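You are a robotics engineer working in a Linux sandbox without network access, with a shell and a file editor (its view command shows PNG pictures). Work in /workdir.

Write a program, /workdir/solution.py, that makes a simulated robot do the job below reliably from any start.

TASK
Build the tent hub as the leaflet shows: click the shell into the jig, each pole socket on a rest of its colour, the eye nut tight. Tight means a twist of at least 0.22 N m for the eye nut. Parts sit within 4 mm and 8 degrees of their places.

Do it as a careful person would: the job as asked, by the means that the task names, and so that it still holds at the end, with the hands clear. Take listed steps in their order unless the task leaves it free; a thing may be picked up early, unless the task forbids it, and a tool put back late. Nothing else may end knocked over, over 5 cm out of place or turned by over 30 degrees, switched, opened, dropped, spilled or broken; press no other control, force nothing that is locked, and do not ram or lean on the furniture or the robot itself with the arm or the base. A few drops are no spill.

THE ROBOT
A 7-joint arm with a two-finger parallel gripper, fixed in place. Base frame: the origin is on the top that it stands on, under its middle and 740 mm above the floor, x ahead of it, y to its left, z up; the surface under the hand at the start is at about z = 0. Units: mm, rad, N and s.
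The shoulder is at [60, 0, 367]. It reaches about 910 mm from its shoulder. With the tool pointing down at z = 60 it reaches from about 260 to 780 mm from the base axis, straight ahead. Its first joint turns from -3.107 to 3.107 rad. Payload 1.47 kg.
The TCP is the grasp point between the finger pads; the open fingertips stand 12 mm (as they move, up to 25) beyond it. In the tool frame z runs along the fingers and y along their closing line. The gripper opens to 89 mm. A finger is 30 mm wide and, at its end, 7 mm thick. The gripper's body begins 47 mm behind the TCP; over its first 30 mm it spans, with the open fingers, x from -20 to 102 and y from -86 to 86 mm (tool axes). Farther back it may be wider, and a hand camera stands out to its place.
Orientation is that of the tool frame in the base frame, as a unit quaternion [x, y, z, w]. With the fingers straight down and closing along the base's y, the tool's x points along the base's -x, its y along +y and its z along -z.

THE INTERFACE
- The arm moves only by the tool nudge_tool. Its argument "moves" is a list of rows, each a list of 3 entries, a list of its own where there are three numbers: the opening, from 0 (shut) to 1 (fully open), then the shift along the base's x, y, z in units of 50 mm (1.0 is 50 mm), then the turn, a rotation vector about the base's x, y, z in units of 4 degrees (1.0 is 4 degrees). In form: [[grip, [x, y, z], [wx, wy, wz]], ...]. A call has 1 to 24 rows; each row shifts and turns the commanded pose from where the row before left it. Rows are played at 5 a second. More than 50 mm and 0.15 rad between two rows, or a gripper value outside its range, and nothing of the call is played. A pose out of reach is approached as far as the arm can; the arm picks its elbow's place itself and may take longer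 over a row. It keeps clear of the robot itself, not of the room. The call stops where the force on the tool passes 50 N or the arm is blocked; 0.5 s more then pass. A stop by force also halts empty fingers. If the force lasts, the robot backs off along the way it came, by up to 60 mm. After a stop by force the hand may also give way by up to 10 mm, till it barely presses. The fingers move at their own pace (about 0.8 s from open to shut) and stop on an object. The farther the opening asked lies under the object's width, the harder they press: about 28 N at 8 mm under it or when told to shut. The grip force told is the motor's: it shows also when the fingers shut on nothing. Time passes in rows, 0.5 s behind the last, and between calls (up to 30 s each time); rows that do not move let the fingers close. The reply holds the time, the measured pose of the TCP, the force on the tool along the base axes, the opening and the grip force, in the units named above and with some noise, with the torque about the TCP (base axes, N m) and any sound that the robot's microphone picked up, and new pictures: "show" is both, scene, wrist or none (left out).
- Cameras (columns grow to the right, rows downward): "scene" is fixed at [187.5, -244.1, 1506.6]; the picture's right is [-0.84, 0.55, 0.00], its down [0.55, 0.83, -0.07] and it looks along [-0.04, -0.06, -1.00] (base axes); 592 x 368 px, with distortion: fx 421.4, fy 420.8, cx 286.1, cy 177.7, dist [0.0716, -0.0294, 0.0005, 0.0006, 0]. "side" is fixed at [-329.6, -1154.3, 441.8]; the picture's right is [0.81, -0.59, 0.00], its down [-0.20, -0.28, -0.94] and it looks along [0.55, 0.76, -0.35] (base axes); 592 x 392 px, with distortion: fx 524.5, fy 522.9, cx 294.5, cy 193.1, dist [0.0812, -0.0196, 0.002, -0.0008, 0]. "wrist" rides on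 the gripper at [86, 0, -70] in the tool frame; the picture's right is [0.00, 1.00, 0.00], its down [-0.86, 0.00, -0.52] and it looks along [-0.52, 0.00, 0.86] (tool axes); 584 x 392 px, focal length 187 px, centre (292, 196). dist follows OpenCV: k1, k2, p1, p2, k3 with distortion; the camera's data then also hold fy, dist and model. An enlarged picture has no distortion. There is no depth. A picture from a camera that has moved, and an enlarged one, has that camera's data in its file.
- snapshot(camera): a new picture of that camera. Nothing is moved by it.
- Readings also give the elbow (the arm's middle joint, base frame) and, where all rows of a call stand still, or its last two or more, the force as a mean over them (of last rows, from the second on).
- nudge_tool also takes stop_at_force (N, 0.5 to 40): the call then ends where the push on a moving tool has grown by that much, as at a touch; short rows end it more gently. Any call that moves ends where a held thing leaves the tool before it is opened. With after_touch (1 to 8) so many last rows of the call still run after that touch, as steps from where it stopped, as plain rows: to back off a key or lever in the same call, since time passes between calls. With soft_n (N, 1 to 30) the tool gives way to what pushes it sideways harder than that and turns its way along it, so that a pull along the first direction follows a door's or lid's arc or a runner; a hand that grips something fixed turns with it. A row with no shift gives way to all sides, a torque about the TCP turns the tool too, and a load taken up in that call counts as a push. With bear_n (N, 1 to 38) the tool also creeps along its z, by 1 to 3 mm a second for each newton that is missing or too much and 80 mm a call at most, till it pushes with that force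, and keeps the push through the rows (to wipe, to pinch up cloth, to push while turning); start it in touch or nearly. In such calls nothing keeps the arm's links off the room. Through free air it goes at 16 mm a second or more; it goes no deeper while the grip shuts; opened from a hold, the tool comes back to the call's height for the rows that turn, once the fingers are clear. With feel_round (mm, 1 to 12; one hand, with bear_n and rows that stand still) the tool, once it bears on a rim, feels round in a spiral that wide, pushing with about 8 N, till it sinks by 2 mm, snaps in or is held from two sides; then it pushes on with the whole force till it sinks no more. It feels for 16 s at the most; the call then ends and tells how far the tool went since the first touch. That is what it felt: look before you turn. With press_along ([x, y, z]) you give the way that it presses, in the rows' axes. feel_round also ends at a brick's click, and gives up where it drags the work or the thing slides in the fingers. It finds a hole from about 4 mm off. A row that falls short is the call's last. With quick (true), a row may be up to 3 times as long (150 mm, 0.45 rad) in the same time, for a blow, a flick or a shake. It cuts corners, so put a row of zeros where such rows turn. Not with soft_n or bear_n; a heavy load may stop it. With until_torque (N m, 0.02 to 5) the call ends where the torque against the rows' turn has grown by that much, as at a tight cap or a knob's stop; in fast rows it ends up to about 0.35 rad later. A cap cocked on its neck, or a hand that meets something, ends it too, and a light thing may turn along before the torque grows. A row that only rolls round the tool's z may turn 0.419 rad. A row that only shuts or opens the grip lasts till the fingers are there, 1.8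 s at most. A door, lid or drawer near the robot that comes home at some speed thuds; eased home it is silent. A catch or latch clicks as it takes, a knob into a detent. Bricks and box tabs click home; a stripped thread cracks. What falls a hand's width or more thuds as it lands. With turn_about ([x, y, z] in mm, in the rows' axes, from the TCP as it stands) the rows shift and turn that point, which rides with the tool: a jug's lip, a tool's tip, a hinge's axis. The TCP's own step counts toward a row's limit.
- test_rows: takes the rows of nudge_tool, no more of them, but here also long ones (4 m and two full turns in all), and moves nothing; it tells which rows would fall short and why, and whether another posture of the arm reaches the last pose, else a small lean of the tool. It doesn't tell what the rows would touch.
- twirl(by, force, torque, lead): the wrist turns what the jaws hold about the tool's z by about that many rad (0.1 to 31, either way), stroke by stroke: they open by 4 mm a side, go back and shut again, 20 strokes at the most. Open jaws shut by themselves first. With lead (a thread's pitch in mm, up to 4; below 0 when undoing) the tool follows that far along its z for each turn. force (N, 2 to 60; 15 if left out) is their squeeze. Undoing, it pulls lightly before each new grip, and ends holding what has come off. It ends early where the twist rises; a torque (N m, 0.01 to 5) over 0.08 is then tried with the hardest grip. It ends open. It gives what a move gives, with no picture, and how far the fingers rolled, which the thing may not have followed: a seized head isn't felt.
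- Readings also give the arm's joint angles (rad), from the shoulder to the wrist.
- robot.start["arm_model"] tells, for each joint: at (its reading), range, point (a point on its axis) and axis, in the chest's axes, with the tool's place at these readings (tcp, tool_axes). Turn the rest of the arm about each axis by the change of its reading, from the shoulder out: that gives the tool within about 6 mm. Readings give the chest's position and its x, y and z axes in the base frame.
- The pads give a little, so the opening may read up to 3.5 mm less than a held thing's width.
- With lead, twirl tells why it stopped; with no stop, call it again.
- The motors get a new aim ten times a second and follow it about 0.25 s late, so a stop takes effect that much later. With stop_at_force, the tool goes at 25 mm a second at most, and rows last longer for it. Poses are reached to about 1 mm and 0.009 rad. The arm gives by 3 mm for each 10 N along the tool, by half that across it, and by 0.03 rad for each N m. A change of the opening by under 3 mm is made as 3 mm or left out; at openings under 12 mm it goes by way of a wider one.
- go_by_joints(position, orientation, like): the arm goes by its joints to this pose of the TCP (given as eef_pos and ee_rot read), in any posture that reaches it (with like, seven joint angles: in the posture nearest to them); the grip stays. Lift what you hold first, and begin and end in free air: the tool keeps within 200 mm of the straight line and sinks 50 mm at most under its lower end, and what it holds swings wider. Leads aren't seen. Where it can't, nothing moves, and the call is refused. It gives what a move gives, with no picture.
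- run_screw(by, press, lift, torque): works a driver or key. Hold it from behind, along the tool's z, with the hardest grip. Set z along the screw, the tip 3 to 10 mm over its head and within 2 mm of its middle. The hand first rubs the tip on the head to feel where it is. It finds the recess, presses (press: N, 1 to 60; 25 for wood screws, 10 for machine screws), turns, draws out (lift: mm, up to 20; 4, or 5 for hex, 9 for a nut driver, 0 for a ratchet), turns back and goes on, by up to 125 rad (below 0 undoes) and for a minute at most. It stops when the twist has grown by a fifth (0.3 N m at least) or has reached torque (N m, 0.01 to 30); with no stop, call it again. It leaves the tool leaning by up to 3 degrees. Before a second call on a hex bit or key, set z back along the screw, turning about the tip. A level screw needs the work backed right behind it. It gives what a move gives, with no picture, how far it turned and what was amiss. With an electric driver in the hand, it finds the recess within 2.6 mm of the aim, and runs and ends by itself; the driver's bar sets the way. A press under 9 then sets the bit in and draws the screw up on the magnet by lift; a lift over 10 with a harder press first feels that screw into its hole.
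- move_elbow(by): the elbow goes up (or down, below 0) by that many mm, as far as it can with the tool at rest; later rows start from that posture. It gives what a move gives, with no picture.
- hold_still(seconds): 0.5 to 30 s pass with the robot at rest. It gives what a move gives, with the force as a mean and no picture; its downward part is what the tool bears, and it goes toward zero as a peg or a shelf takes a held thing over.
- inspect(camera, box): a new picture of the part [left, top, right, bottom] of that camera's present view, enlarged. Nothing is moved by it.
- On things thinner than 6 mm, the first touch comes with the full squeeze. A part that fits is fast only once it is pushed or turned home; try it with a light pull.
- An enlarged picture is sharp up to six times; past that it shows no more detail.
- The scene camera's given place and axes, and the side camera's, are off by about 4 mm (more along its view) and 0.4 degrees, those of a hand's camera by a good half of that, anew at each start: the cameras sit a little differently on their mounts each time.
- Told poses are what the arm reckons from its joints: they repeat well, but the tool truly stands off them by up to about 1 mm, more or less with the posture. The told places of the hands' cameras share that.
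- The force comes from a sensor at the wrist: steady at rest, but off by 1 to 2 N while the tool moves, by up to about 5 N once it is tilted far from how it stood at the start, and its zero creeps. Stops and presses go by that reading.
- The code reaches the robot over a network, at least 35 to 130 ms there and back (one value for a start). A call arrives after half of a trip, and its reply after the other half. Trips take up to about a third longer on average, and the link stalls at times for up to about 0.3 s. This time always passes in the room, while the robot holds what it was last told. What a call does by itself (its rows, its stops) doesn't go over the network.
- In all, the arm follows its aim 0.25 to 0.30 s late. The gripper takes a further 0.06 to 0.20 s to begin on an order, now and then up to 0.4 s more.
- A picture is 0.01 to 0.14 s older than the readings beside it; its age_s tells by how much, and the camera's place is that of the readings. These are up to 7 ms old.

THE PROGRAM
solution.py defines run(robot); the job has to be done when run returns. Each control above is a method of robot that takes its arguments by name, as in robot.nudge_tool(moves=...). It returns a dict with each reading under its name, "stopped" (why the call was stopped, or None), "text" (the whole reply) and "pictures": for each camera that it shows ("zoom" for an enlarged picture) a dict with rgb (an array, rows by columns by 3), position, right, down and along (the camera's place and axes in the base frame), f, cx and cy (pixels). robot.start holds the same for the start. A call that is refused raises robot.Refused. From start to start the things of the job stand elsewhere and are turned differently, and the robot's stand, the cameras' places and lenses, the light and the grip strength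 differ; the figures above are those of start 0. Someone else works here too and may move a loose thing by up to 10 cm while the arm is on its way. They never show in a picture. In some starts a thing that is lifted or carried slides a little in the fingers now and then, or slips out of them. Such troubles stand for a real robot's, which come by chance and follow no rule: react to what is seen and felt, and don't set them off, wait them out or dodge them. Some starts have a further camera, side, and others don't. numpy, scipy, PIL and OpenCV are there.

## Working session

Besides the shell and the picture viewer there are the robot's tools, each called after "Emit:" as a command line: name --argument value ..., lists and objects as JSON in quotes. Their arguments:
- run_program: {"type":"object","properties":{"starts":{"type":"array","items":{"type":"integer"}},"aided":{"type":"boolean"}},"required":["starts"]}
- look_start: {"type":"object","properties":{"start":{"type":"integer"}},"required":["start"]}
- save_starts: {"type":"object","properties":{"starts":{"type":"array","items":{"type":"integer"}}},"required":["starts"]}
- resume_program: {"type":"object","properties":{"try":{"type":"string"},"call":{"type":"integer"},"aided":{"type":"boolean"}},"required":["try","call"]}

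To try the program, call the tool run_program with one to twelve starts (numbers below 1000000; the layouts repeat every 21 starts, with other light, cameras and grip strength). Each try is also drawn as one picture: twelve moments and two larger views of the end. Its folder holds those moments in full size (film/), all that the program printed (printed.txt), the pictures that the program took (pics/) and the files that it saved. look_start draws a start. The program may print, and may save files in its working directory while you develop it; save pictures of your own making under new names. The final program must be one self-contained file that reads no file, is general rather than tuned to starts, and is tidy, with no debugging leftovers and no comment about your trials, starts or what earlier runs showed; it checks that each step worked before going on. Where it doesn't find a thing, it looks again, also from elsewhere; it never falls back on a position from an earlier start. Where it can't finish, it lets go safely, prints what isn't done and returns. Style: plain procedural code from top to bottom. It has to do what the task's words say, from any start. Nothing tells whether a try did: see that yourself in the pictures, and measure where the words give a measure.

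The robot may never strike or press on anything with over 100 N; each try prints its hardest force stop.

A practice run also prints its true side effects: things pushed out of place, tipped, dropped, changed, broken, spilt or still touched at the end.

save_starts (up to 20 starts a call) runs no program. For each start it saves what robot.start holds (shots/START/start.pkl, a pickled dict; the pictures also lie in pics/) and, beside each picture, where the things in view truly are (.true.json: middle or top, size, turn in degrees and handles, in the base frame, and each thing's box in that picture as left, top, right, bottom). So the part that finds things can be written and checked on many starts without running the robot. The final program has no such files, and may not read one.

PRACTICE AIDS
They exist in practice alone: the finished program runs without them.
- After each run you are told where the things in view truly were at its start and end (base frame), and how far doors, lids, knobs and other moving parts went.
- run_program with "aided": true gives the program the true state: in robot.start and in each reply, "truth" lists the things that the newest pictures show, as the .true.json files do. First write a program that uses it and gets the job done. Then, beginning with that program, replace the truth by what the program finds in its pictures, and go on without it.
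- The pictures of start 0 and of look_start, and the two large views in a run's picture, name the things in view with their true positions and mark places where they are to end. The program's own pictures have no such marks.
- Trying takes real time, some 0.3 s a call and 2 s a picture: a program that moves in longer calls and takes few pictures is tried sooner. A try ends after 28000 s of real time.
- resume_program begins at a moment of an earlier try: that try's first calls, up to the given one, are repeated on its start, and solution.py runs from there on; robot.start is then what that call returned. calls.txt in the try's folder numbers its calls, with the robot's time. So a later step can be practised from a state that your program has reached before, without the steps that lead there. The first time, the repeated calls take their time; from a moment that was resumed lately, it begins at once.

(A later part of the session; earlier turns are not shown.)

Emit:
run_program --starts '[178,179,180,181,182,183,184,185,186,187,188,189]'

```text
start 178: the program ran to its end; ended at 920 s after 465 calls; force stops 0; side effects: none; picture: runs/070_start178/film.png
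truly, at the start (base frame, mm): buffer ring middle [558.0, -279.0, 9.0], turned -129.0 degrees; blue pole socket middle [166.0, 114.0, 17.0], turned 60.0 degrees; blue pole socket middle [484.0, 82.0, 9.0], turned -102.0 degrees; blue pole socket middle [235.0, 73.0, 17.0], turned 60.0 degrees; blue pole socket middle [395.0, 170.0, 9.0], turned 121.0 degrees; red pole socket middle [200.0, 94.0, 17.0], turned 60.0 degrees; red pole socket middle [348.0, -228.0, 9.0], turned 27.0 degrees; hub cover middle [708.0, -389.0, 9.0], turned 164.0 degrees; thick washer middle [424.0, -291.0, 4.0], turned 148.0 degrees; hub shell middle [730.0, -162.0, 33.0], turned -50.0 degrees; eye nut middle [840.0, -194.0, 9.0], turned -129.0 degrees; leaflet middle [689.0, 132.0, 133.0], turned -42.0 degrees; socket rest middle [254.0, 67.0, 9.0], turned -30.0 degrees
truly, at the end (base frame, mm): buffer ring middle [523.0, -113.0, 26.0], turned -99.0 degrees; blue pole socket middle [474.0, -64.0, 26.0], turned 135.0 degrees; blue pole socket middle [572.0, -162.0, 26.0], turned -45.0 degrees; blue pole socket middle [589.0, -96.0, 26.0], turned 15.0 degrees; blue pole socket middle [542.0, -46.0, 26.0], turned 75.0 degrees; red pole socket middle [458.0, -131.0, 26.0], turned -165.0 degrees; red pole socket middle [506.0, -180.0, 26.0], turned -105.0 degrees; hub cover middle [523.0, -114.0, 45.0], turned -179.0 degrees; thick washer middle [523.0, -114.0, 58.0], turned 179.0 degrees; hub shell middle [523.0, -113.0, 38.0], turned -45.0 degrees; eye nut middle [523.0, -113.0, 88.0], turned -62.0 degrees; leaflet middle [689.0, 132.0, 133.0], turned -42.0 degrees; socket rest middle [254.0, 67.0, 9.0], turned -30.0 degrees
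The tent hub is built and the eye nut is tight.

start 179: the program ran to its end; ended at 1021 s after 504 calls; force stops 0; side effects: none; picture: runs/070_start179/film.png
truly, at the start (base frame, mm): buffer ring middle [766.0, -94.0, 9.0], turned -110.0 degrees; blue pole socket middle [314.0, 301.0, 9.0], turned -60.0 degrees; blue pole socket middle [279.0, -161.0, 9.0], turned -127.0 degrees; blue pole socket middle [283.0, -18.0, 9.0], turned -111.0 degrees; blue pole socket middle [259.0, 139.0, 17.0], turned 45.0 degrees; red pole socket middle [108.0, 318.0, 9.0], turned -159.0 degrees; red pole socket middle [524.0, 131.0, 9.0], turned -22.0 degrees; hub cover middle [432.0, -377.0, 9.0], turned 47.0 degrees; thick washer middle [539.0, -280.0, 4.0], turned 170.0 degrees; hub shell middle [662.0, -216.0, 33.0], turned -76.0 degrees; eye nut middle [373.0, -230.0, 9.0], turned 64.0 degrees
truly, at the end (base frame, mm): buffer ring middle [453.0, -42.0, 26.0], turned -137.0 degrees; blue pole socket middle [405.0, 5.0, 26.0], turned 135.0 degrees; blue pole socket middle [503.0, -92.0, 26.0], turned -45.0 degrees; blue pole socket middle [470.0, 24.0, 26.0], turned 75.0 degrees; blue pole socket middle [520.0, -25.0, 26.0], turned 15.0 degrees; red pole socket middle [386.0, -60.0, 26.0], turned -165.0 degrees; red pole socket middle [436.0, -109.0, 26.0], turned -105.0 degrees; hub cover middle [453.0, -42.0, 45.0], turned 92.0 degrees; thick washer middle [452.0, -42.0, 58.0], turned -161.0 degrees; hub shell middle [453.0, -42.0, 38.0], turned -45.0 degrees; eye nut middle [453.0, -42.0, 88.0], turned -60.0 degrees; leaflet middle [684.0, 186.0, 133.0], turned -46.0 degrees; socket rest middle [247.0, 156.0, 9.0], turned -45.0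 degrees
The tent hub is built and the eye nut is tight.

start 180: the program ran to its end; ended at 446 s after 213 calls; force stops 0; side effects: none; picture: runs/070_start180/film.png
truly, at the start (base frame, mm): buffer ring middle [806.0, -368.0, 9.0], turned 27.0 degrees; blue pole socket middle [209.0, 321.0, 9.0], turned -127.0 degrees; blue pole socket middle [289.0, -258.0, 9.0], turned -5.0 degrees; blue pole socket middle [237.0, -15.0, 17.0], turned -81.0 degrees; blue pole socket middle [303.0, -110.0, 9.0], turned 92.0 degrees; red pole socket middle [413.0, 122.0, 9.0], turned 150.0 degrees; red pole socket middle [301.0, 224.0, 9.0], turned 152.0 degrees; hub cover middle [462.0, -339.0, 9.0], turned 98.0 degrees; thick washer middle [724.0, -310.0, 4.0], turned 60.0 degrees; hub shell middle [640.0, -267.0, 33.0], turned 43.0 degrees; eye nut middle [510.0, -449.0, 9.0], turned -143.0 degrees; socket rest middle [225.0, 79.0, 9.0], turned -53.0 degrees; leaflet middle [702.0, 67.0, 133.0], turned -38.0 degrees
truly, at the end (base frame, mm): buffer ring middle [887.0, -364.0, 9.0], turned 35.0 degrees; blue pole socket middle [209.0, 321.0, 9.0], turned -127.0 degrees; blue pole socket middle [289.0, -258.0, 9.0], turned -5.0 degrees; blue pole socket middle [237.0, -15.0, 17.0], turned -81.0 degrees; blue pole socket middle [303.0, -110.0, 9.0], turned 92.0 degrees; red pole socket middle [413.0, 122.0, 9.0], turned 150.0 degrees; red pole socket middle [301.0, 224.0, 9.0], turned 152.0 degrees; hub cover middle [462.0, -339.0, 9.0], turned 98.0 degrees; thick washer middle [724.0, -310.0, 4.0], turned 60.0 degrees; hub shell middle [453.0, -113.0, 38.0], turned 75.0 degrees; eye nut middle [510.0, -449.0, 9.0], turned -143.0 degrees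; leaflet middle [702.0, 67.0, 133.0], turned -38.0 degrees
Stopped: the buffer ring could not be fitted. Not done: buffer ring, red socket, blue socket, cover, washer, eye nut.

start 181: the program ran to its end; ended at 838 s after 430 calls; force stops 0; side effects: none; picture: runs/070_start181/film.png
truly, at the start (base frame, mm): buffer ring middle [780.0, 203.0, 9.0], turned 167.0 degrees; blue pole socket middle [-21.0, 344.0, 9.0], turned 34.0 degrees; blue pole socket middle [108.0, 421.0, 9.0], turned -10.0 degrees; blue pole socket middle [403.0, 92.0, 9.0], turned 139.0 degrees; blue pole socket middle [220.0, 250.0, 17.0], turned -174.0 degrees; red pole socket middle [258.0, 305.0, 17.0], turned 7.0 degrees; red pole socket middle [429.0, 127.0, 9.0], turned -3.0 degrees; hub cover middle [741.0, 311.0, 9.0], turned -46.0 degrees; thick washer middle [603.0, 395.0, 4.0], turned 39.0 degrees; hub shell middle [662.0, 148.0, 33.0], turned 60.0 degrees; eye nut middle [578.0, 375.0, 10.0], turned -149.0 degrees; socket rest middle [172.0, 294.0, 9.0], turned -4.0 degrees; leaflet middle [487.0, 567.0, 133.0], turned 10.0 degrees
truly, at the end (base frame, mm): buffer ring middle [450.0, 290.0, 26.0], turned -161.0 degrees; blue pole socket middle [519.0, 291.0, 26.0], turned 0.0 degrees; blue pole socket middle [415.0, 351.0, 26.0], turned 120.0 degrees; blue pole socket middle [381.0, 291.0, 26.0], turned 180.0 degrees; blue pole socket middle [486.0, 351.0, 26.0], turned 60.0 degrees; red pole socket middle [417.0, 231.0, 26.0], turned -120.0 degrees; red pole socket middle [484.0, 231.0, 26.0], turned -60.0 degrees; hub cover middle [450.0, 290.0, 45.0], turned -30.0 degrees; thick washer middle [450.0, 290.0, 58.0], turned 40.0 degrees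; hub shell middle [450.0, 290.0, 38.0], turned 60.0 degrees; eye nut middle [450.0, 290.0, 88.0], turned -17.0 degrees; leaflet middle [487.0, 567.0, 133.0], turned 10.0 degrees; socket rest middle [172.0, 294.0, 9.0], turned -4.0 degrees
The tent hub is built and the eye nut is tight.

start 182: the program ran to its end; ended at 931 s after 495 calls; force stops 0; side effects: none; picture: runs/070_start182/film.png
truly, at the start (base frame, mm): buffer ring middle [724.0, -282.0, 9.0], turned -167.0 degrees; blue pole socket middle [103.0, 261.0, 13.0], turned -56.0 degrees; blue pole socket middle [367.0, 130.0, 9.0], turned 60.0 degrees; blue pole socket middle [325.0, 231.0, 9.0], turned 106.0 degrees; blue pole socket middle [289.0, 357.0, 9.0], turned 118.0 degrees; red pole socket middle [246.0, -51.0, 9.0], turned 55.0 degrees; red pole socket middle [213.0, 72.0, 17.0], turned 40.0 degrees; hub cover middle [565.0, -374.0, 9.0], turned -142.0 degrees; thick washer middle [630.0, -234.0, 4.0], turned -97.0 degrees; hub shell middle [366.0, -267.0, 33.0], turned -106.0 degrees; eye nut middle [853.0, -186.0, 9.0], turned -155.0 degrees
truly, at the end (base frame, mm): buffer ring middle [453.0, -42.0, 26.0], turned -153.0 degrees; blue pole socket middle [471.0, 25.0, 26.0], turned 75.0 degrees; blue pole socket middle [501.0, -92.0, 26.0], turned -45.0 degrees; blue pole socket middle [520.0, -25.0, 26.0], turned 15.0 degrees; blue pole socket middle [405.0, 6.0, 26.0], turned 135.0 degrees; red pole socket middle [389.0, -59.0, 26.0], turned -165.0 degrees; red pole socket middle [434.0, -108.0, 26.0], turned -105.0 degrees; hub cover middle [453.0, -42.0, 45.0], turned -113.0 degrees; thick washer middle [453.0, -43.0, 58.0], turned -82.0 degrees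; hub shell middle [453.0, -42.0, 38.0], turned -45.0 degrees; eye nut middle [453.0, -42.0, 88.0], turned 118.0 degrees; leaflet middle [681.0, 60.0, 133.0], turned -38.0 degrees; socket rest middle [178.0, 121.0, 9.0], turned -50.0 degrees
The tent hub is built and the eye nut is tight.

start 183: the program ran to its end; ended at 902 s after 449 calls; force stops 0; side effects: none; picture: runs/070_start183/film.png
truly, at the start (base frame, mm): buffer ring middle [465.0, -538.0, 9.0], turned 19.0 degrees; blue pole socket middle [440.0, -47.0, 9.0], turned 58.0 degrees; blue pole socket middle [385.0, -143.0, 9.0], turned -25.0 degrees; blue pole socket middle [467.0, 93.0, 9.0], turned 102.0 degrees; blue pole socket middle [252.0, 25.0, 17.0], turned 26.0 degrees; red pole socket middle [422.0, 233.0, 9.0], turned 12.0 degrees; red pole socket middle [81.0, -222.0, 9.0], turned -78.0 degrees; hub cover middle [99.0, -630.0, 9.0], turned -147.0 degrees; thick washer middle [396.0, -499.0, 4.0], turned 134.0 degrees; hub shell middle [393.0, -405.0, 33.0], turned -94.0 degrees; eye nut middle [413.0, -702.0, 9.0], turned -103.0 degrees
truly, at the end (base frame, mm): buffer ring middle [290.0, -250.0, 26.0], turned 20.0 degrees; blue pole socket middle [349.0, -285.0, 26.0], turned -30.0 degrees; blue pole socket middle [290.0, -182.0, 26.0], turned 90.0 degrees; blue pole socket middle [348.0, -217.0, 26.0], turned 30.0 degrees; blue pole socket middle [290.0, -320.0, 26.0], turned -90.0 degrees; red pole socket middle [231.0, -285.0, 26.0], turned -150.0 degrees; red pole socket middle [231.0, -216.0, 26.0], turned 150.0 degrees; hub cover middle [290.0, -251.0, 45.0], turned -102.0 degrees; thick washer middle [290.0, -250.0, 58.0], turned 149.0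 degrees; hub shell middle [290.0, -250.0, 38.0], turned -90.0 degrees; eye nut middle [290.0, -250.0, 88.0], turned 88.0 degrees; leaflet middle [609.0, -177.0, 133.0], turned -91.0 degrees; socket rest middle [247.0, 45.0, 9.0], turned -64.0 degrees
The tent hub is built and the eye nut is tight.

start 184: the program ran to its end; ended at 848 s after 436 calls; force stops 0; side effects: none; picture: runs/070_start184/film.png
truly, at the start (base frame, mm): buffer ring middle [626.0, -297.0, 9.0], turned -95.0 degrees; blue pole socket middle [261.0, -71.0, 9.0], turned 115.0 degrees; blue pole socket middle [386.0, 11.0, 17.0], turned 45.0 degrees; blue pole socket middle [482.0, 90.0, 9.0], turned -117.0 degrees; blue pole socket middle [330.0, 68.0, 17.0], turned 45.0 degrees; red pole socket middle [336.0, -226.0, 9.0], turned -107.0 degrees; red pole socket middle [409.0, 170.0, 9.0], turned -127.0 degrees; hub cover middle [798.0, -218.0, 9.0], turned 37.0 degrees; thick washer middle [754.0, -413.0, 4.0], turned 44.0 degrees; hub shell middle [433.0, -321.0, 33.0], turned -69.0 degrees; eye nut middle [657.0, -367.0, 9.0], turned 146.0 degrees; socket rest middle [318.0, 85.0, 9.0], turned -45.0 degrees
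truly, at the end (base frame, mm): buffer ring middle [523.0, -113.0, 26.0], turned -81.0 degrees; blue pole socket middle [572.0, -164.0, 26.0], turned -44.0 degrees; blue pole socket middle [542.0, -46.0, 26.0], turned 76.0 degrees; blue pole socket middle [475.0, -63.0, 26.0], turned 136.0 degrees; blue pole socket middle [591.0, -96.0, 26.0], turned 16.0 degrees; red pole socket middle [504.0, -180.0, 26.0], turned -104.0 degrees; red pole socket middle [456.0, -130.0, 26.0], turned -164.0 degrees; hub cover middle [524.0, -113.0, 45.0], turned 33.0 degrees; thick washer middle [524.0, -113.0, 58.0], turned 57.0 degrees; hub shell middle [523.0, -113.0, 38.0], turned -48.0 degrees; eye nut middle [523.0, -113.0, 88.0], turned -64.0 degrees; leaflet middle [710.0, 123.0, 133.0], turned -50.0 degrees; socket rest middle [318.0, 85.0, 9.0], turned -45.0 degrees
The tent hub is built and the eye nut is tight.

start 185: the program ran to its end; ended at 825 s after 432 calls; force stops 0; side effects: none; picture: runs/070_start185/film.png
truly, at the start (base frame, mm): buffer ring middle [773.0, -347.0, 9.0], turned -124.0 degrees; blue pole socket middle [185.0, 254.0, 9.0], turned 75.0 degrees; blue pole socket middle [380.0, 17.0, 17.0], turned 64.0 degrees; blue pole socket middle [482.0, 95.0, 9.0], turned 10.0 degrees; blue pole socket middle [379.0, -89.0, 9.0], turned 59.0 degrees; red pole socket middle [236.0, 87.0, 17.0], turned 64.0 degrees; red pole socket middle [303.0, 17.0, 17.0], turned -89.0 degrees; hub cover middle [824.0, -237.0, 9.0], turned 19.0 degrees; thick washer middle [389.0, -333.0, 4.0], turned 31.0 degrees; hub shell middle [678.0, -284.0, 33.0], turned 46.0 degrees; eye nut middle [387.0, -234.0, 9.0], turned 153.0 degrees
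truly, at the end (base frame, mm): buffer ring middle [523.0, -113.0, 26.0], turned -109.0 degrees; blue pole socket middle [590.0, -95.0, 26.0], turned 15.0 degrees; blue pole socket middle [542.0, -46.0, 26.0], turned 75.0 degrees; blue pole socket middle [573.0, -162.0, 26.0], turned -45.0 degrees; blue pole socket middle [476.0, -65.0, 26.0], turned 135.0 degrees; red pole socket middle [459.0, -131.0, 26.0], turned -165.0 degrees; red pole socket middle [506.0, -179.0, 26.0], turned -105.0 degrees; hub cover middle [524.0, -113.0, 45.0], turned 18.0 degrees; thick washer middle [524.0, -113.0, 58.0], turned 59.0 degrees; hub shell middle [523.0, -113.0, 38.0], turned 75.0 degrees; eye nut middle [523.0, -113.0, 88.0], turned -62.0 degrees; leaflet middle [705.0, 124.0, 133.0], turned -43.0 degrees; socket rest middle [292.0, 64.0, 9.0], turned -26.0 degrees
The tent hub is built and the eye nut is tight.

start 186: the program ran to its end; ended at 928 s after 473 calls; force stops 0; side effects: none; picture: runs/070_start186/film.png
truly, at the start (base frame, mm): buffer ring middle [381.0, 453.0, 9.0], turned -174.0 degrees; blue pole socket middle [167.0, 244.0, 9.0], turned -74.0 degrees; blue pole socket middle [207.0, 56.0, 9.0], turned -25.0 degrees; blue pole socket middle [160.0, 402.0, 9.0], turned -127.0 degrees; blue pole socket middle [41.0, 427.0, 9.0], turned 143.0 degrees; red pole socket middle [-46.0, 278.0, 17.0], turned 88.0 degrees; red pole socket middle [74.0, 275.0, 17.0], turned 88.0 degrees; hub cover middle [715.0, 363.0, 9.0], turned 84.0 degrees; thick washer middle [553.0, 245.0, 4.0], turned -54.0 degrees; hub shell middle [518.0, 402.0, 33.0], turned -130.0 degrees; eye nut middle [680.0, 222.0, 9.0], turned -83.0 degrees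; leaflet middle [289.0, 595.0, 133.0], turned 1.0 degrees; socket rest middle [14.0, 281.0, 9.0], turned -2.0 degrees
truly, at the end (base frame, mm): buffer ring middle [300.0, 290.0, 26.0], turned -175.0 degrees; blue pole socket middle [369.0, 291.0, 26.0], turned 0.0 degrees; blue pole socket middle [335.0, 350.0, 26.0], turned 60.0 degrees; blue pole socket middle [230.0, 291.0, 26.0], turned 180.0 degrees; blue pole socket middle [266.0, 350.0, 26.0], turned 120.0 degrees; red pole socket middle [334.0, 232.0, 26.0], turned -60.0 degrees; red pole socket middle [266.0, 232.0, 26.0], turned -120.0 degrees; hub cover middle [299.0, 290.0, 45.0], turned 114.0 degrees; thick washer middle [300.0, 290.0, 58.0], turned -27.0 degrees; hub shell middle [300.0, 290.0, 38.0], turned -120.0 degrees; eye nut middle [300.0, 290.0, 88.0], turned -1.0 degrees; leaflet middle [289.0, 595.0, 133.0], turned 1.0 degrees; socket rest middle [14.0, 281.0, 9.0], turned -2.0 degrees
The tent hub is built and the eye nut is tight.

start 187: the program ran to its end; ended at 912 s after 470 calls; force stops 0; side effects: none; picture: runs/070_start187/film.png
truly, at the start (base frame, mm): buffer ring middle [279.0, -208.0, 9.0], turned -148.0 degrees; blue pole socket middle [181.0, -7.0, 9.0], turned 132.0 degrees; blue pole socket middle [373.0, 137.0, 9.0], turned -37.0 degrees; blue pole socket middle [302.0, 318.0, 9.0], turned -3.0 degrees; blue pole socket middle [261.0, 235.0, 9.0], turned 114.0 degrees; red pole socket middle [186.0, -71.0, 9.0], turned -80.0 degrees; red pole socket middle [524.0, 20.0, 9.0], turned 100.0 degrees; hub cover middle [632.0, -341.0, 9.0], turned 179.0 degrees; thick washer middle [369.0, -253.0, 4.0], turned -2.0 degrees; hub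 shell middle [525.0, -197.0, 33.0], turned 105.0 degrees; eye nut middle [384.0, -351.0, 9.0], turned -9.0 degrees; leaflet middle [636.0, 124.0, 133.0], turned -46.0 degrees
truly, at the end (base frame, mm): buffer ring middle [382.0, -42.0, 26.0], turned -105.0 degrees; blue pole socket middle [334.0, 7.0, 26.0], turned 135.0 degrees; blue pole socket middle [449.0, -24.0, 26.0], turned 15.0 degrees; blue pole socket middle [432.0, -92.0, 26.0], turned -45.0 degrees; blue pole socket middle [400.0, 24.0, 26.0], turned 75.0 degrees; red pole socket middle [365.0, -108.0, 26.0], turned -105.0 degrees; red pole socket middle [315.0, -60.0, 26.0], turned -165.0 degrees; hub cover middle [382.0, -42.0, 45.0], turned -163.0 degrees; thick washer middle [382.0, -42.0, 58.0], turned 27.0 degrees; hub shell middle [382.0, -42.0, 38.0], turned 135.0 degrees; eye nut middle [382.0, -42.0, 88.0], turned 119.0 degrees; leaflet middle [636.0, 124.0, 133.0], turned -46.0 degrees; socket rest middle [177.0, 156.0, 9.0], turned -45.0 degrees
The tent hub is built and the eye nut is tight.

start 188: the program ran to its end; ended at 840 s after 431 calls; force stops 0; side effects: none; picture: runs/070_start188/film.png
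truly, at the start (base frame, mm): buffer ring middle [561.0, 79.0, 9.0], turned -100.0 degrees; blue pole socket middle [100.0, 381.0, 9.0], turned -155.0 degrees; blue pole socket middle [238.0, 415.0, 9.0], turned -21.0 degrees; blue pole socket middle [399.0, 111.0, 9.0], turned -27.0 degrees; blue pole socket middle [155.0, 245.0, 17.0], turned 88.0 degrees; red pole socket middle [75.0, 249.0, 17.0], turned 88.0 degrees; red pole socket middle [250.0, 252.0, 17.0], turned 159.0 degrees; hub cover middle [784.0, 366.0, 9.0], turned -68.0 degrees; thick washer middle [510.0, 450.0, 4.0], turned -68.0 degrees; hub shell middle [630.0, 302.0, 33.0], turned 16.0 degrees; eye nut middle [692.0, 76.0, 9.0], turned -76.0 degrees; leaflet middle [538.0, 604.0, 133.0], turned -3.0 degrees; socket rest middle [135.0, 250.0, 9.0], turned -2.0 degrees
truly, at the end (base frame, mm): buffer ring middle [450.0, 290.0, 26.0], turned -44.0 degrees; blue pole socket middle [381.0, 289.0, 26.0], turned -180.0 degrees; blue pole socket middle [519.0, 290.0, 26.0], turned 0.0 degrees; blue pole socket middle [485.0, 350.0, 26.0], turned 60.0 degrees; blue pole socket middle [416.0, 349.0, 26.0], turned 120.0 degrees; red pole socket middle [485.0, 230.0, 26.0], turned -60.0 degrees; red pole socket middle [416.0, 230.0, 26.0], turned -120.0 degrees; hub cover middle [451.0, 290.0, 45.0], turned -69.0 degrees; thick washer middle [450.0, 291.0, 58.0], turned -81.0 degrees; hub shell middle [450.0, 290.0, 38.0], turned 0.0 degrees; eye nut middle [450.0, 290.0, 88.0], turned 164.0 degrees; leaflet middle [538.0, 604.0, 133.0], turned -3.0 degrees; socket rest middle [135.0, 250.0, 9.0], turned -2.0 degrees
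The tent hub is built and the eye nut is tight.

start 189: the program ran to its end; ended at 848 s after 432 calls; force stops 0; side effects: none; picture: runs/070_start189/film.png
truly, at the start (base frame, mm): buffer ring middle [105.0, -546.0, 9.0], turned 166.0 degrees; blue pole socket middle [350.0, -99.0, 9.0], turned -135.0 degrees; blue pole socket middle [231.0, -165.0, 17.0], turned 0.0 degrees; blue pole socket middle [386.0, 33.0, 9.0], turned -139.0 degrees; blue pole socket middle [259.0, 32.0, 17.0], turned 87.0 degrees; red pole socket middle [29.0, -227.0, 9.0], turned -94.0 degrees; red pole socket middle [221.0, -213.0, 9.0], turned -176.0 degrees; hub cover middle [-8.0, -582.0, 9.0], turned 92.0 degrees; thick washer middle [221.0, -549.0, 4.0], turned 94.0 degrees; hub shell middle [342.0, -694.0, 33.0], turned 28.0 degrees; eye nut middle [375.0, -520.0, 9.0], turned 168.0 degrees; leaflet middle [522.0, -396.0, 133.0], turned -90.0 degrees; socket rest middle [235.0, -65.0, 9.0], turned -90.0 degrees
truly, at the end (base frame, mm): buffer ring middle [240.0, -350.0, 26.0], turned -180.0 degrees; blue pole socket middle [300.0, -316.0, 26.0], turned 30.0 degrees; blue pole socket middle [240.0, -419.0, 26.0], turned -90.0 degrees; blue pole socket middle [240.0, -280.0, 26.0], turned 90.0 degrees; blue pole socket middle [299.0, -383.0, 26.0], turned -30.0 degrees; red pole socket middle [180.0, -384.0, 26.0], turned -150.0 degrees; red pole socket middle [180.0, -315.0, 26.0], turned 150.0 degrees; hub cover middle [240.0, -350.0, 45.0], turned 122.0 degrees; thick washer middle [240.0, -351.0, 58.0], turned 107.0 degrees; hub shell middle [240.0, -350.0, 38.0], turned 30.0 degrees; eye nut middle [240.0, -350.0, 88.0], turned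 -107.0 degrees; leaflet middle [522.0, -396.0, 133.0], turned -90.0 degrees; socket rest middle [235.0, -65.0, 9.0], turned -90.0 degrees
The tent hub is built and the eye nut is tight.
```

View /workdir/runs/070_start180/film.png

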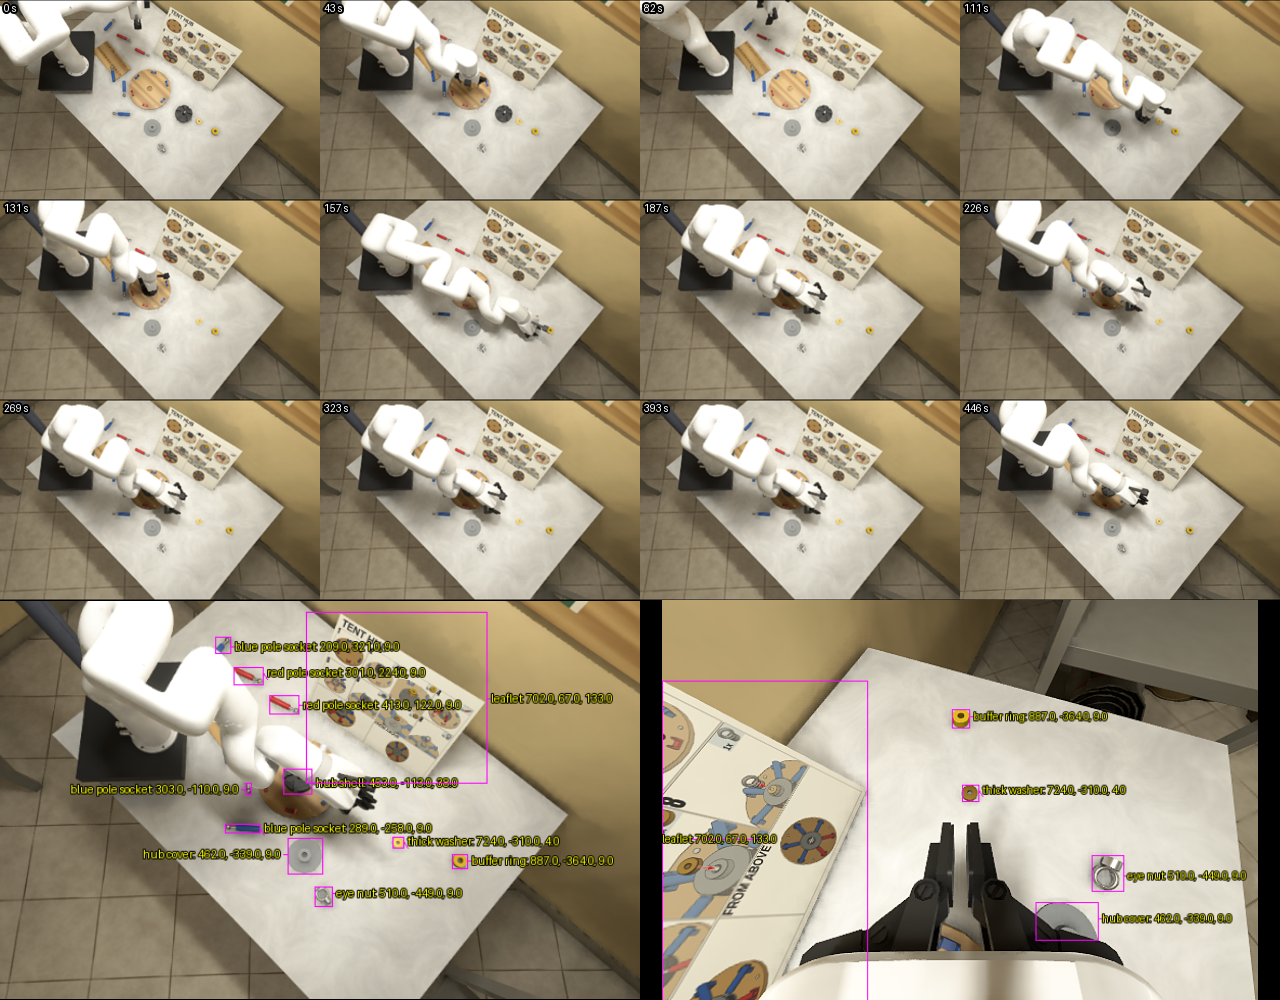

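```bash
cd /workdir; ls runs/070_start180 runs/070_start180/pics | tr '\n' ' ' | cut -c1-1500; echo; awk '{printf "%s:%s:%s ", $1, $2, substr($4,1,5)}' runs/070_start180/calls.txt | cut -c1-3200
```

```text
runs/070_start180: calls.txt film film.png pics printed.txt solution.py  runs/070_start180/pics: 000_scene.json 000_scene.png 000_side.json 000_side.png 000_wrist.json 000_wrist.png 002_zoom.json 002_zoom.png 003_zoom.json 003_zoom.png 007_zoom.json 007_zoom.png 008_zoom.json 008_zoom.png 011_zoom.json 011_zoom.png 013_zoom.json 013_zoom.png 016_zoom.json 016_zoom.png 018_zoom.json 018_zoom.png 021_zoom.json 021_zoom.png 022_zoom.json 022_zoom.png 023_zoom.json 023_zoom.png 025_zoom.json 025_zoom.png 027_zoom.json 027_zoom.png 030_zoom.json 030_zoom.png 031_zoom.json 031_zoom.png 034_zoom.json 034_zoom.png 035_zoom.json 035_zoom.png 036_zoom.json 036_zoom.png 040_zoom.json 040_zoom.png 049_zoom.json 049_zoom.png 073_zoom.json 073_zoom.png 083_zoom.json 083_zoom.png 087_zoom.json 087_zoom.png 090_zoom.json 090_zoom.png 094_zoom.json 094_zoom.png 098_zoom.json 098_zoom.png 102_zoom.json 102_zoom.png 106_zoom.json 106_zoom.png 109_zoom.json 109_zoom.png 113_zoom.json 113_zoom.png 117_zoom.json 117_zoom.png 121_zoom.json 121_zoom.png 124_zoom.json 124_zoom.png 128_zoom.json 128_zoom.png 132_zoom.json 132_zoom.png 136_zoom.json 136_zoom.png 139_zoom.json 139_zoom.png 143_zoom.json 143_zoom.png 147_zoom.json 147_zoom.png 150_zoom.json 150_zoom.png 154_zoom.json 154_zoom.png 157_zoom.json 157_zoom.png 162_zoom.json 162_zoom.png 165_zoom.json 165_zoom.png 168_zoom.json 168_zoom.png 172_zoom.json 172_zoom.png 176_zoom.json 176_zoom.png 179_zoom.json 179_zoom.png 182_zoom.json 182_zoom

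1:0.8:nudge 2:0.9:inspe 3:1.0:inspe 4:15.0:go_by 5:19.3:go_by 6:19.4:inspe 7:19.4:inspe 8:35.6:go_by 9:35.7:inspe 10:38.6:go_by 11:38.7:inspe 12:43.4:go_by 13:43.4:inspe 14:46.4:go_by 15:46.5:inspe 16:59.7:go_by 17:59.7:inspe 18:64.2:inspe 19:73.0:inspe 20:82.3:inspe 21:86.7:inspe 22:94.0:go_by 23:94.0:inspe 24:98.2:inspe 25:102.6:go_by 26:102.6:inspe 27:107.0:inspe 28:107.2:inspe 29:110.6:go_by 30:112.2:nudge 31:112.2:inspe 32:115.0:nudge 33:117.1:nudge 34:119.5:nudge 35:120.7:nudge 36:122.1:nudge 37:124.5:go_by 38:124.5:inspe 39:126.6:nudge 40:128.9:nudge 41:131.4:nudge 42:132.2:nudge 43:133.0:nudge 44:133.8:nudge 45:134.6:nudge 46:135.4:nudge 47:136.2:nudge 48:137.0:nudge 49:137.8:nudge 50:138.6:nudge 51:139.4:nudge 52:140.2:nudge 53:141.1:nudge 54:141.8:nudge 55:142.8:nudge 56:144.4:nudge 57:148.7:go_by 58:149.9:nudge 59:149.9:inspe 60:151.5:nudge 61:153.7:nudge 62:155.9:nudge 63:156.8:nudge 64:158.1:nudge 65:159.2:nudge 66:162.4:go_by 67:163.2:nudge 68:163.3:inspe 69:167.3:go_by 70:168.7:nudge 71:168.7:inspe 72:171.6:go_by 73:172.4:nudge 74:172.4:inspe 75:175.7:go_by 76:176.5:nudge 77:176.5:inspe 78:187.0:go_by 79:187.8:nudge 80:187.8:inspe 81:190.3:nudge 82:194.2:go_by 83:196.0:nudge 84:196.1:inspe 85:199.1:go_by 86:199.9:nudge 87:199.9:inspe 88:202.9:go_by 89:203.8:nudge 90:203.8:inspe 91:214.1:go_by 92:214.9:nudge 93:215.0:inspe 94:217.4:nudge 95:221.3:go_by 96:222.9:nudge 97:222.9:inspe 98:226.0:go_by 99:226.8:nudge 100:226.8:inspe 101:230.0:go_by 102:230.8:nudge 103:230.8:inspe 104:241.6:go_by 105:242.4:nudge 106:242.4:inspe 107:245.0:nudge 108:248.8:go_by 109:250.4:nudge 110:250.5:inspe 111:253.5:go_by 112:254.3:nudge 113:254.4:inspe 114:257.4:go_by 115:258.2:nudge 116:258.3:inspe 117:269.1:go_by 118:269.9:nudge 119:269.9:inspe 120:272.6:nudge 121:276.5:go_by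 122:278.3:nudge 123:278.3:inspe 124:281.4:go_by 125:282.1:nudge 126:282.2:inspe 127:285.3:go_by 128:286.1:nudge 129:286.1:inspe 130:296.3:go_by 131:297.1:nudge 132:297.1:inspe 133:299.6:nudge 134:303.4:go_by 135:305.0:nudge 136:305.1:inspe 137:308.1:go_by 138:308.9:nudge 139:308.9:inspe 140:312.0:go_by 141:312.8:nudge 142:312.8:inspe 143:322.8:go_by 144:323.6:nudge 145:323.7:inspe 146:326.1:nudge 147:329.9:go_by 148:331.5:nudge 149:331.5:inspe 150:334.6:go_by 151:335.4:nudge 152:335.4:inspe 153:338.3:go_by 154:339.1:nudge 155:339.2:inspe 156:346.6:go_by 157:347.4:nudge 158:347.4:inspe 159:349.6:nudge 160:353.1:go_by 161:354.9:nudge 162:355.0:inspe 163:357.9:go_by 164:358.7:nudge 165:358.8:inspe 166:361.7:go_by 167:362.5:nudge 168:362.5:inspe 169:370.0:go_by 170:370.8:nudge 171:370.8:inspe 172:373.0:nudge 173:376.5:go_by 174:378.1:nudge 175:378.2:inspe 176:381.1:go_by 177:381.9:nudge 178:381.9:inspe 179:384.9:go_by 180:385.7:nudge 181:385.7:inspe 182:393.1:go_by 183:393.9:nudge 184:393.9:inspe 185:396.2:nudge 186:399.6:go_by 187:401.4:nudge 188:401.4:inspe 189:404.4:go_by 190:405.2:nudge 191:405.2:inspe 192:408.2:go_by 193:409.0:nudge 194:409.0:inspe 195:416.5:go_by 196:417.3:nudge 197:417.4:inspe 198:419.8:nudge 199:423.3:go_by 200:425.1:nudge 201:425.1:inspe 202:428.1:go_by 203:428.9:nudge 204:428.9:inspe 205:431.9:go_by 206:432.7:nudge 207:432.7:inspe 208:440.3:go_by 209:441
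```

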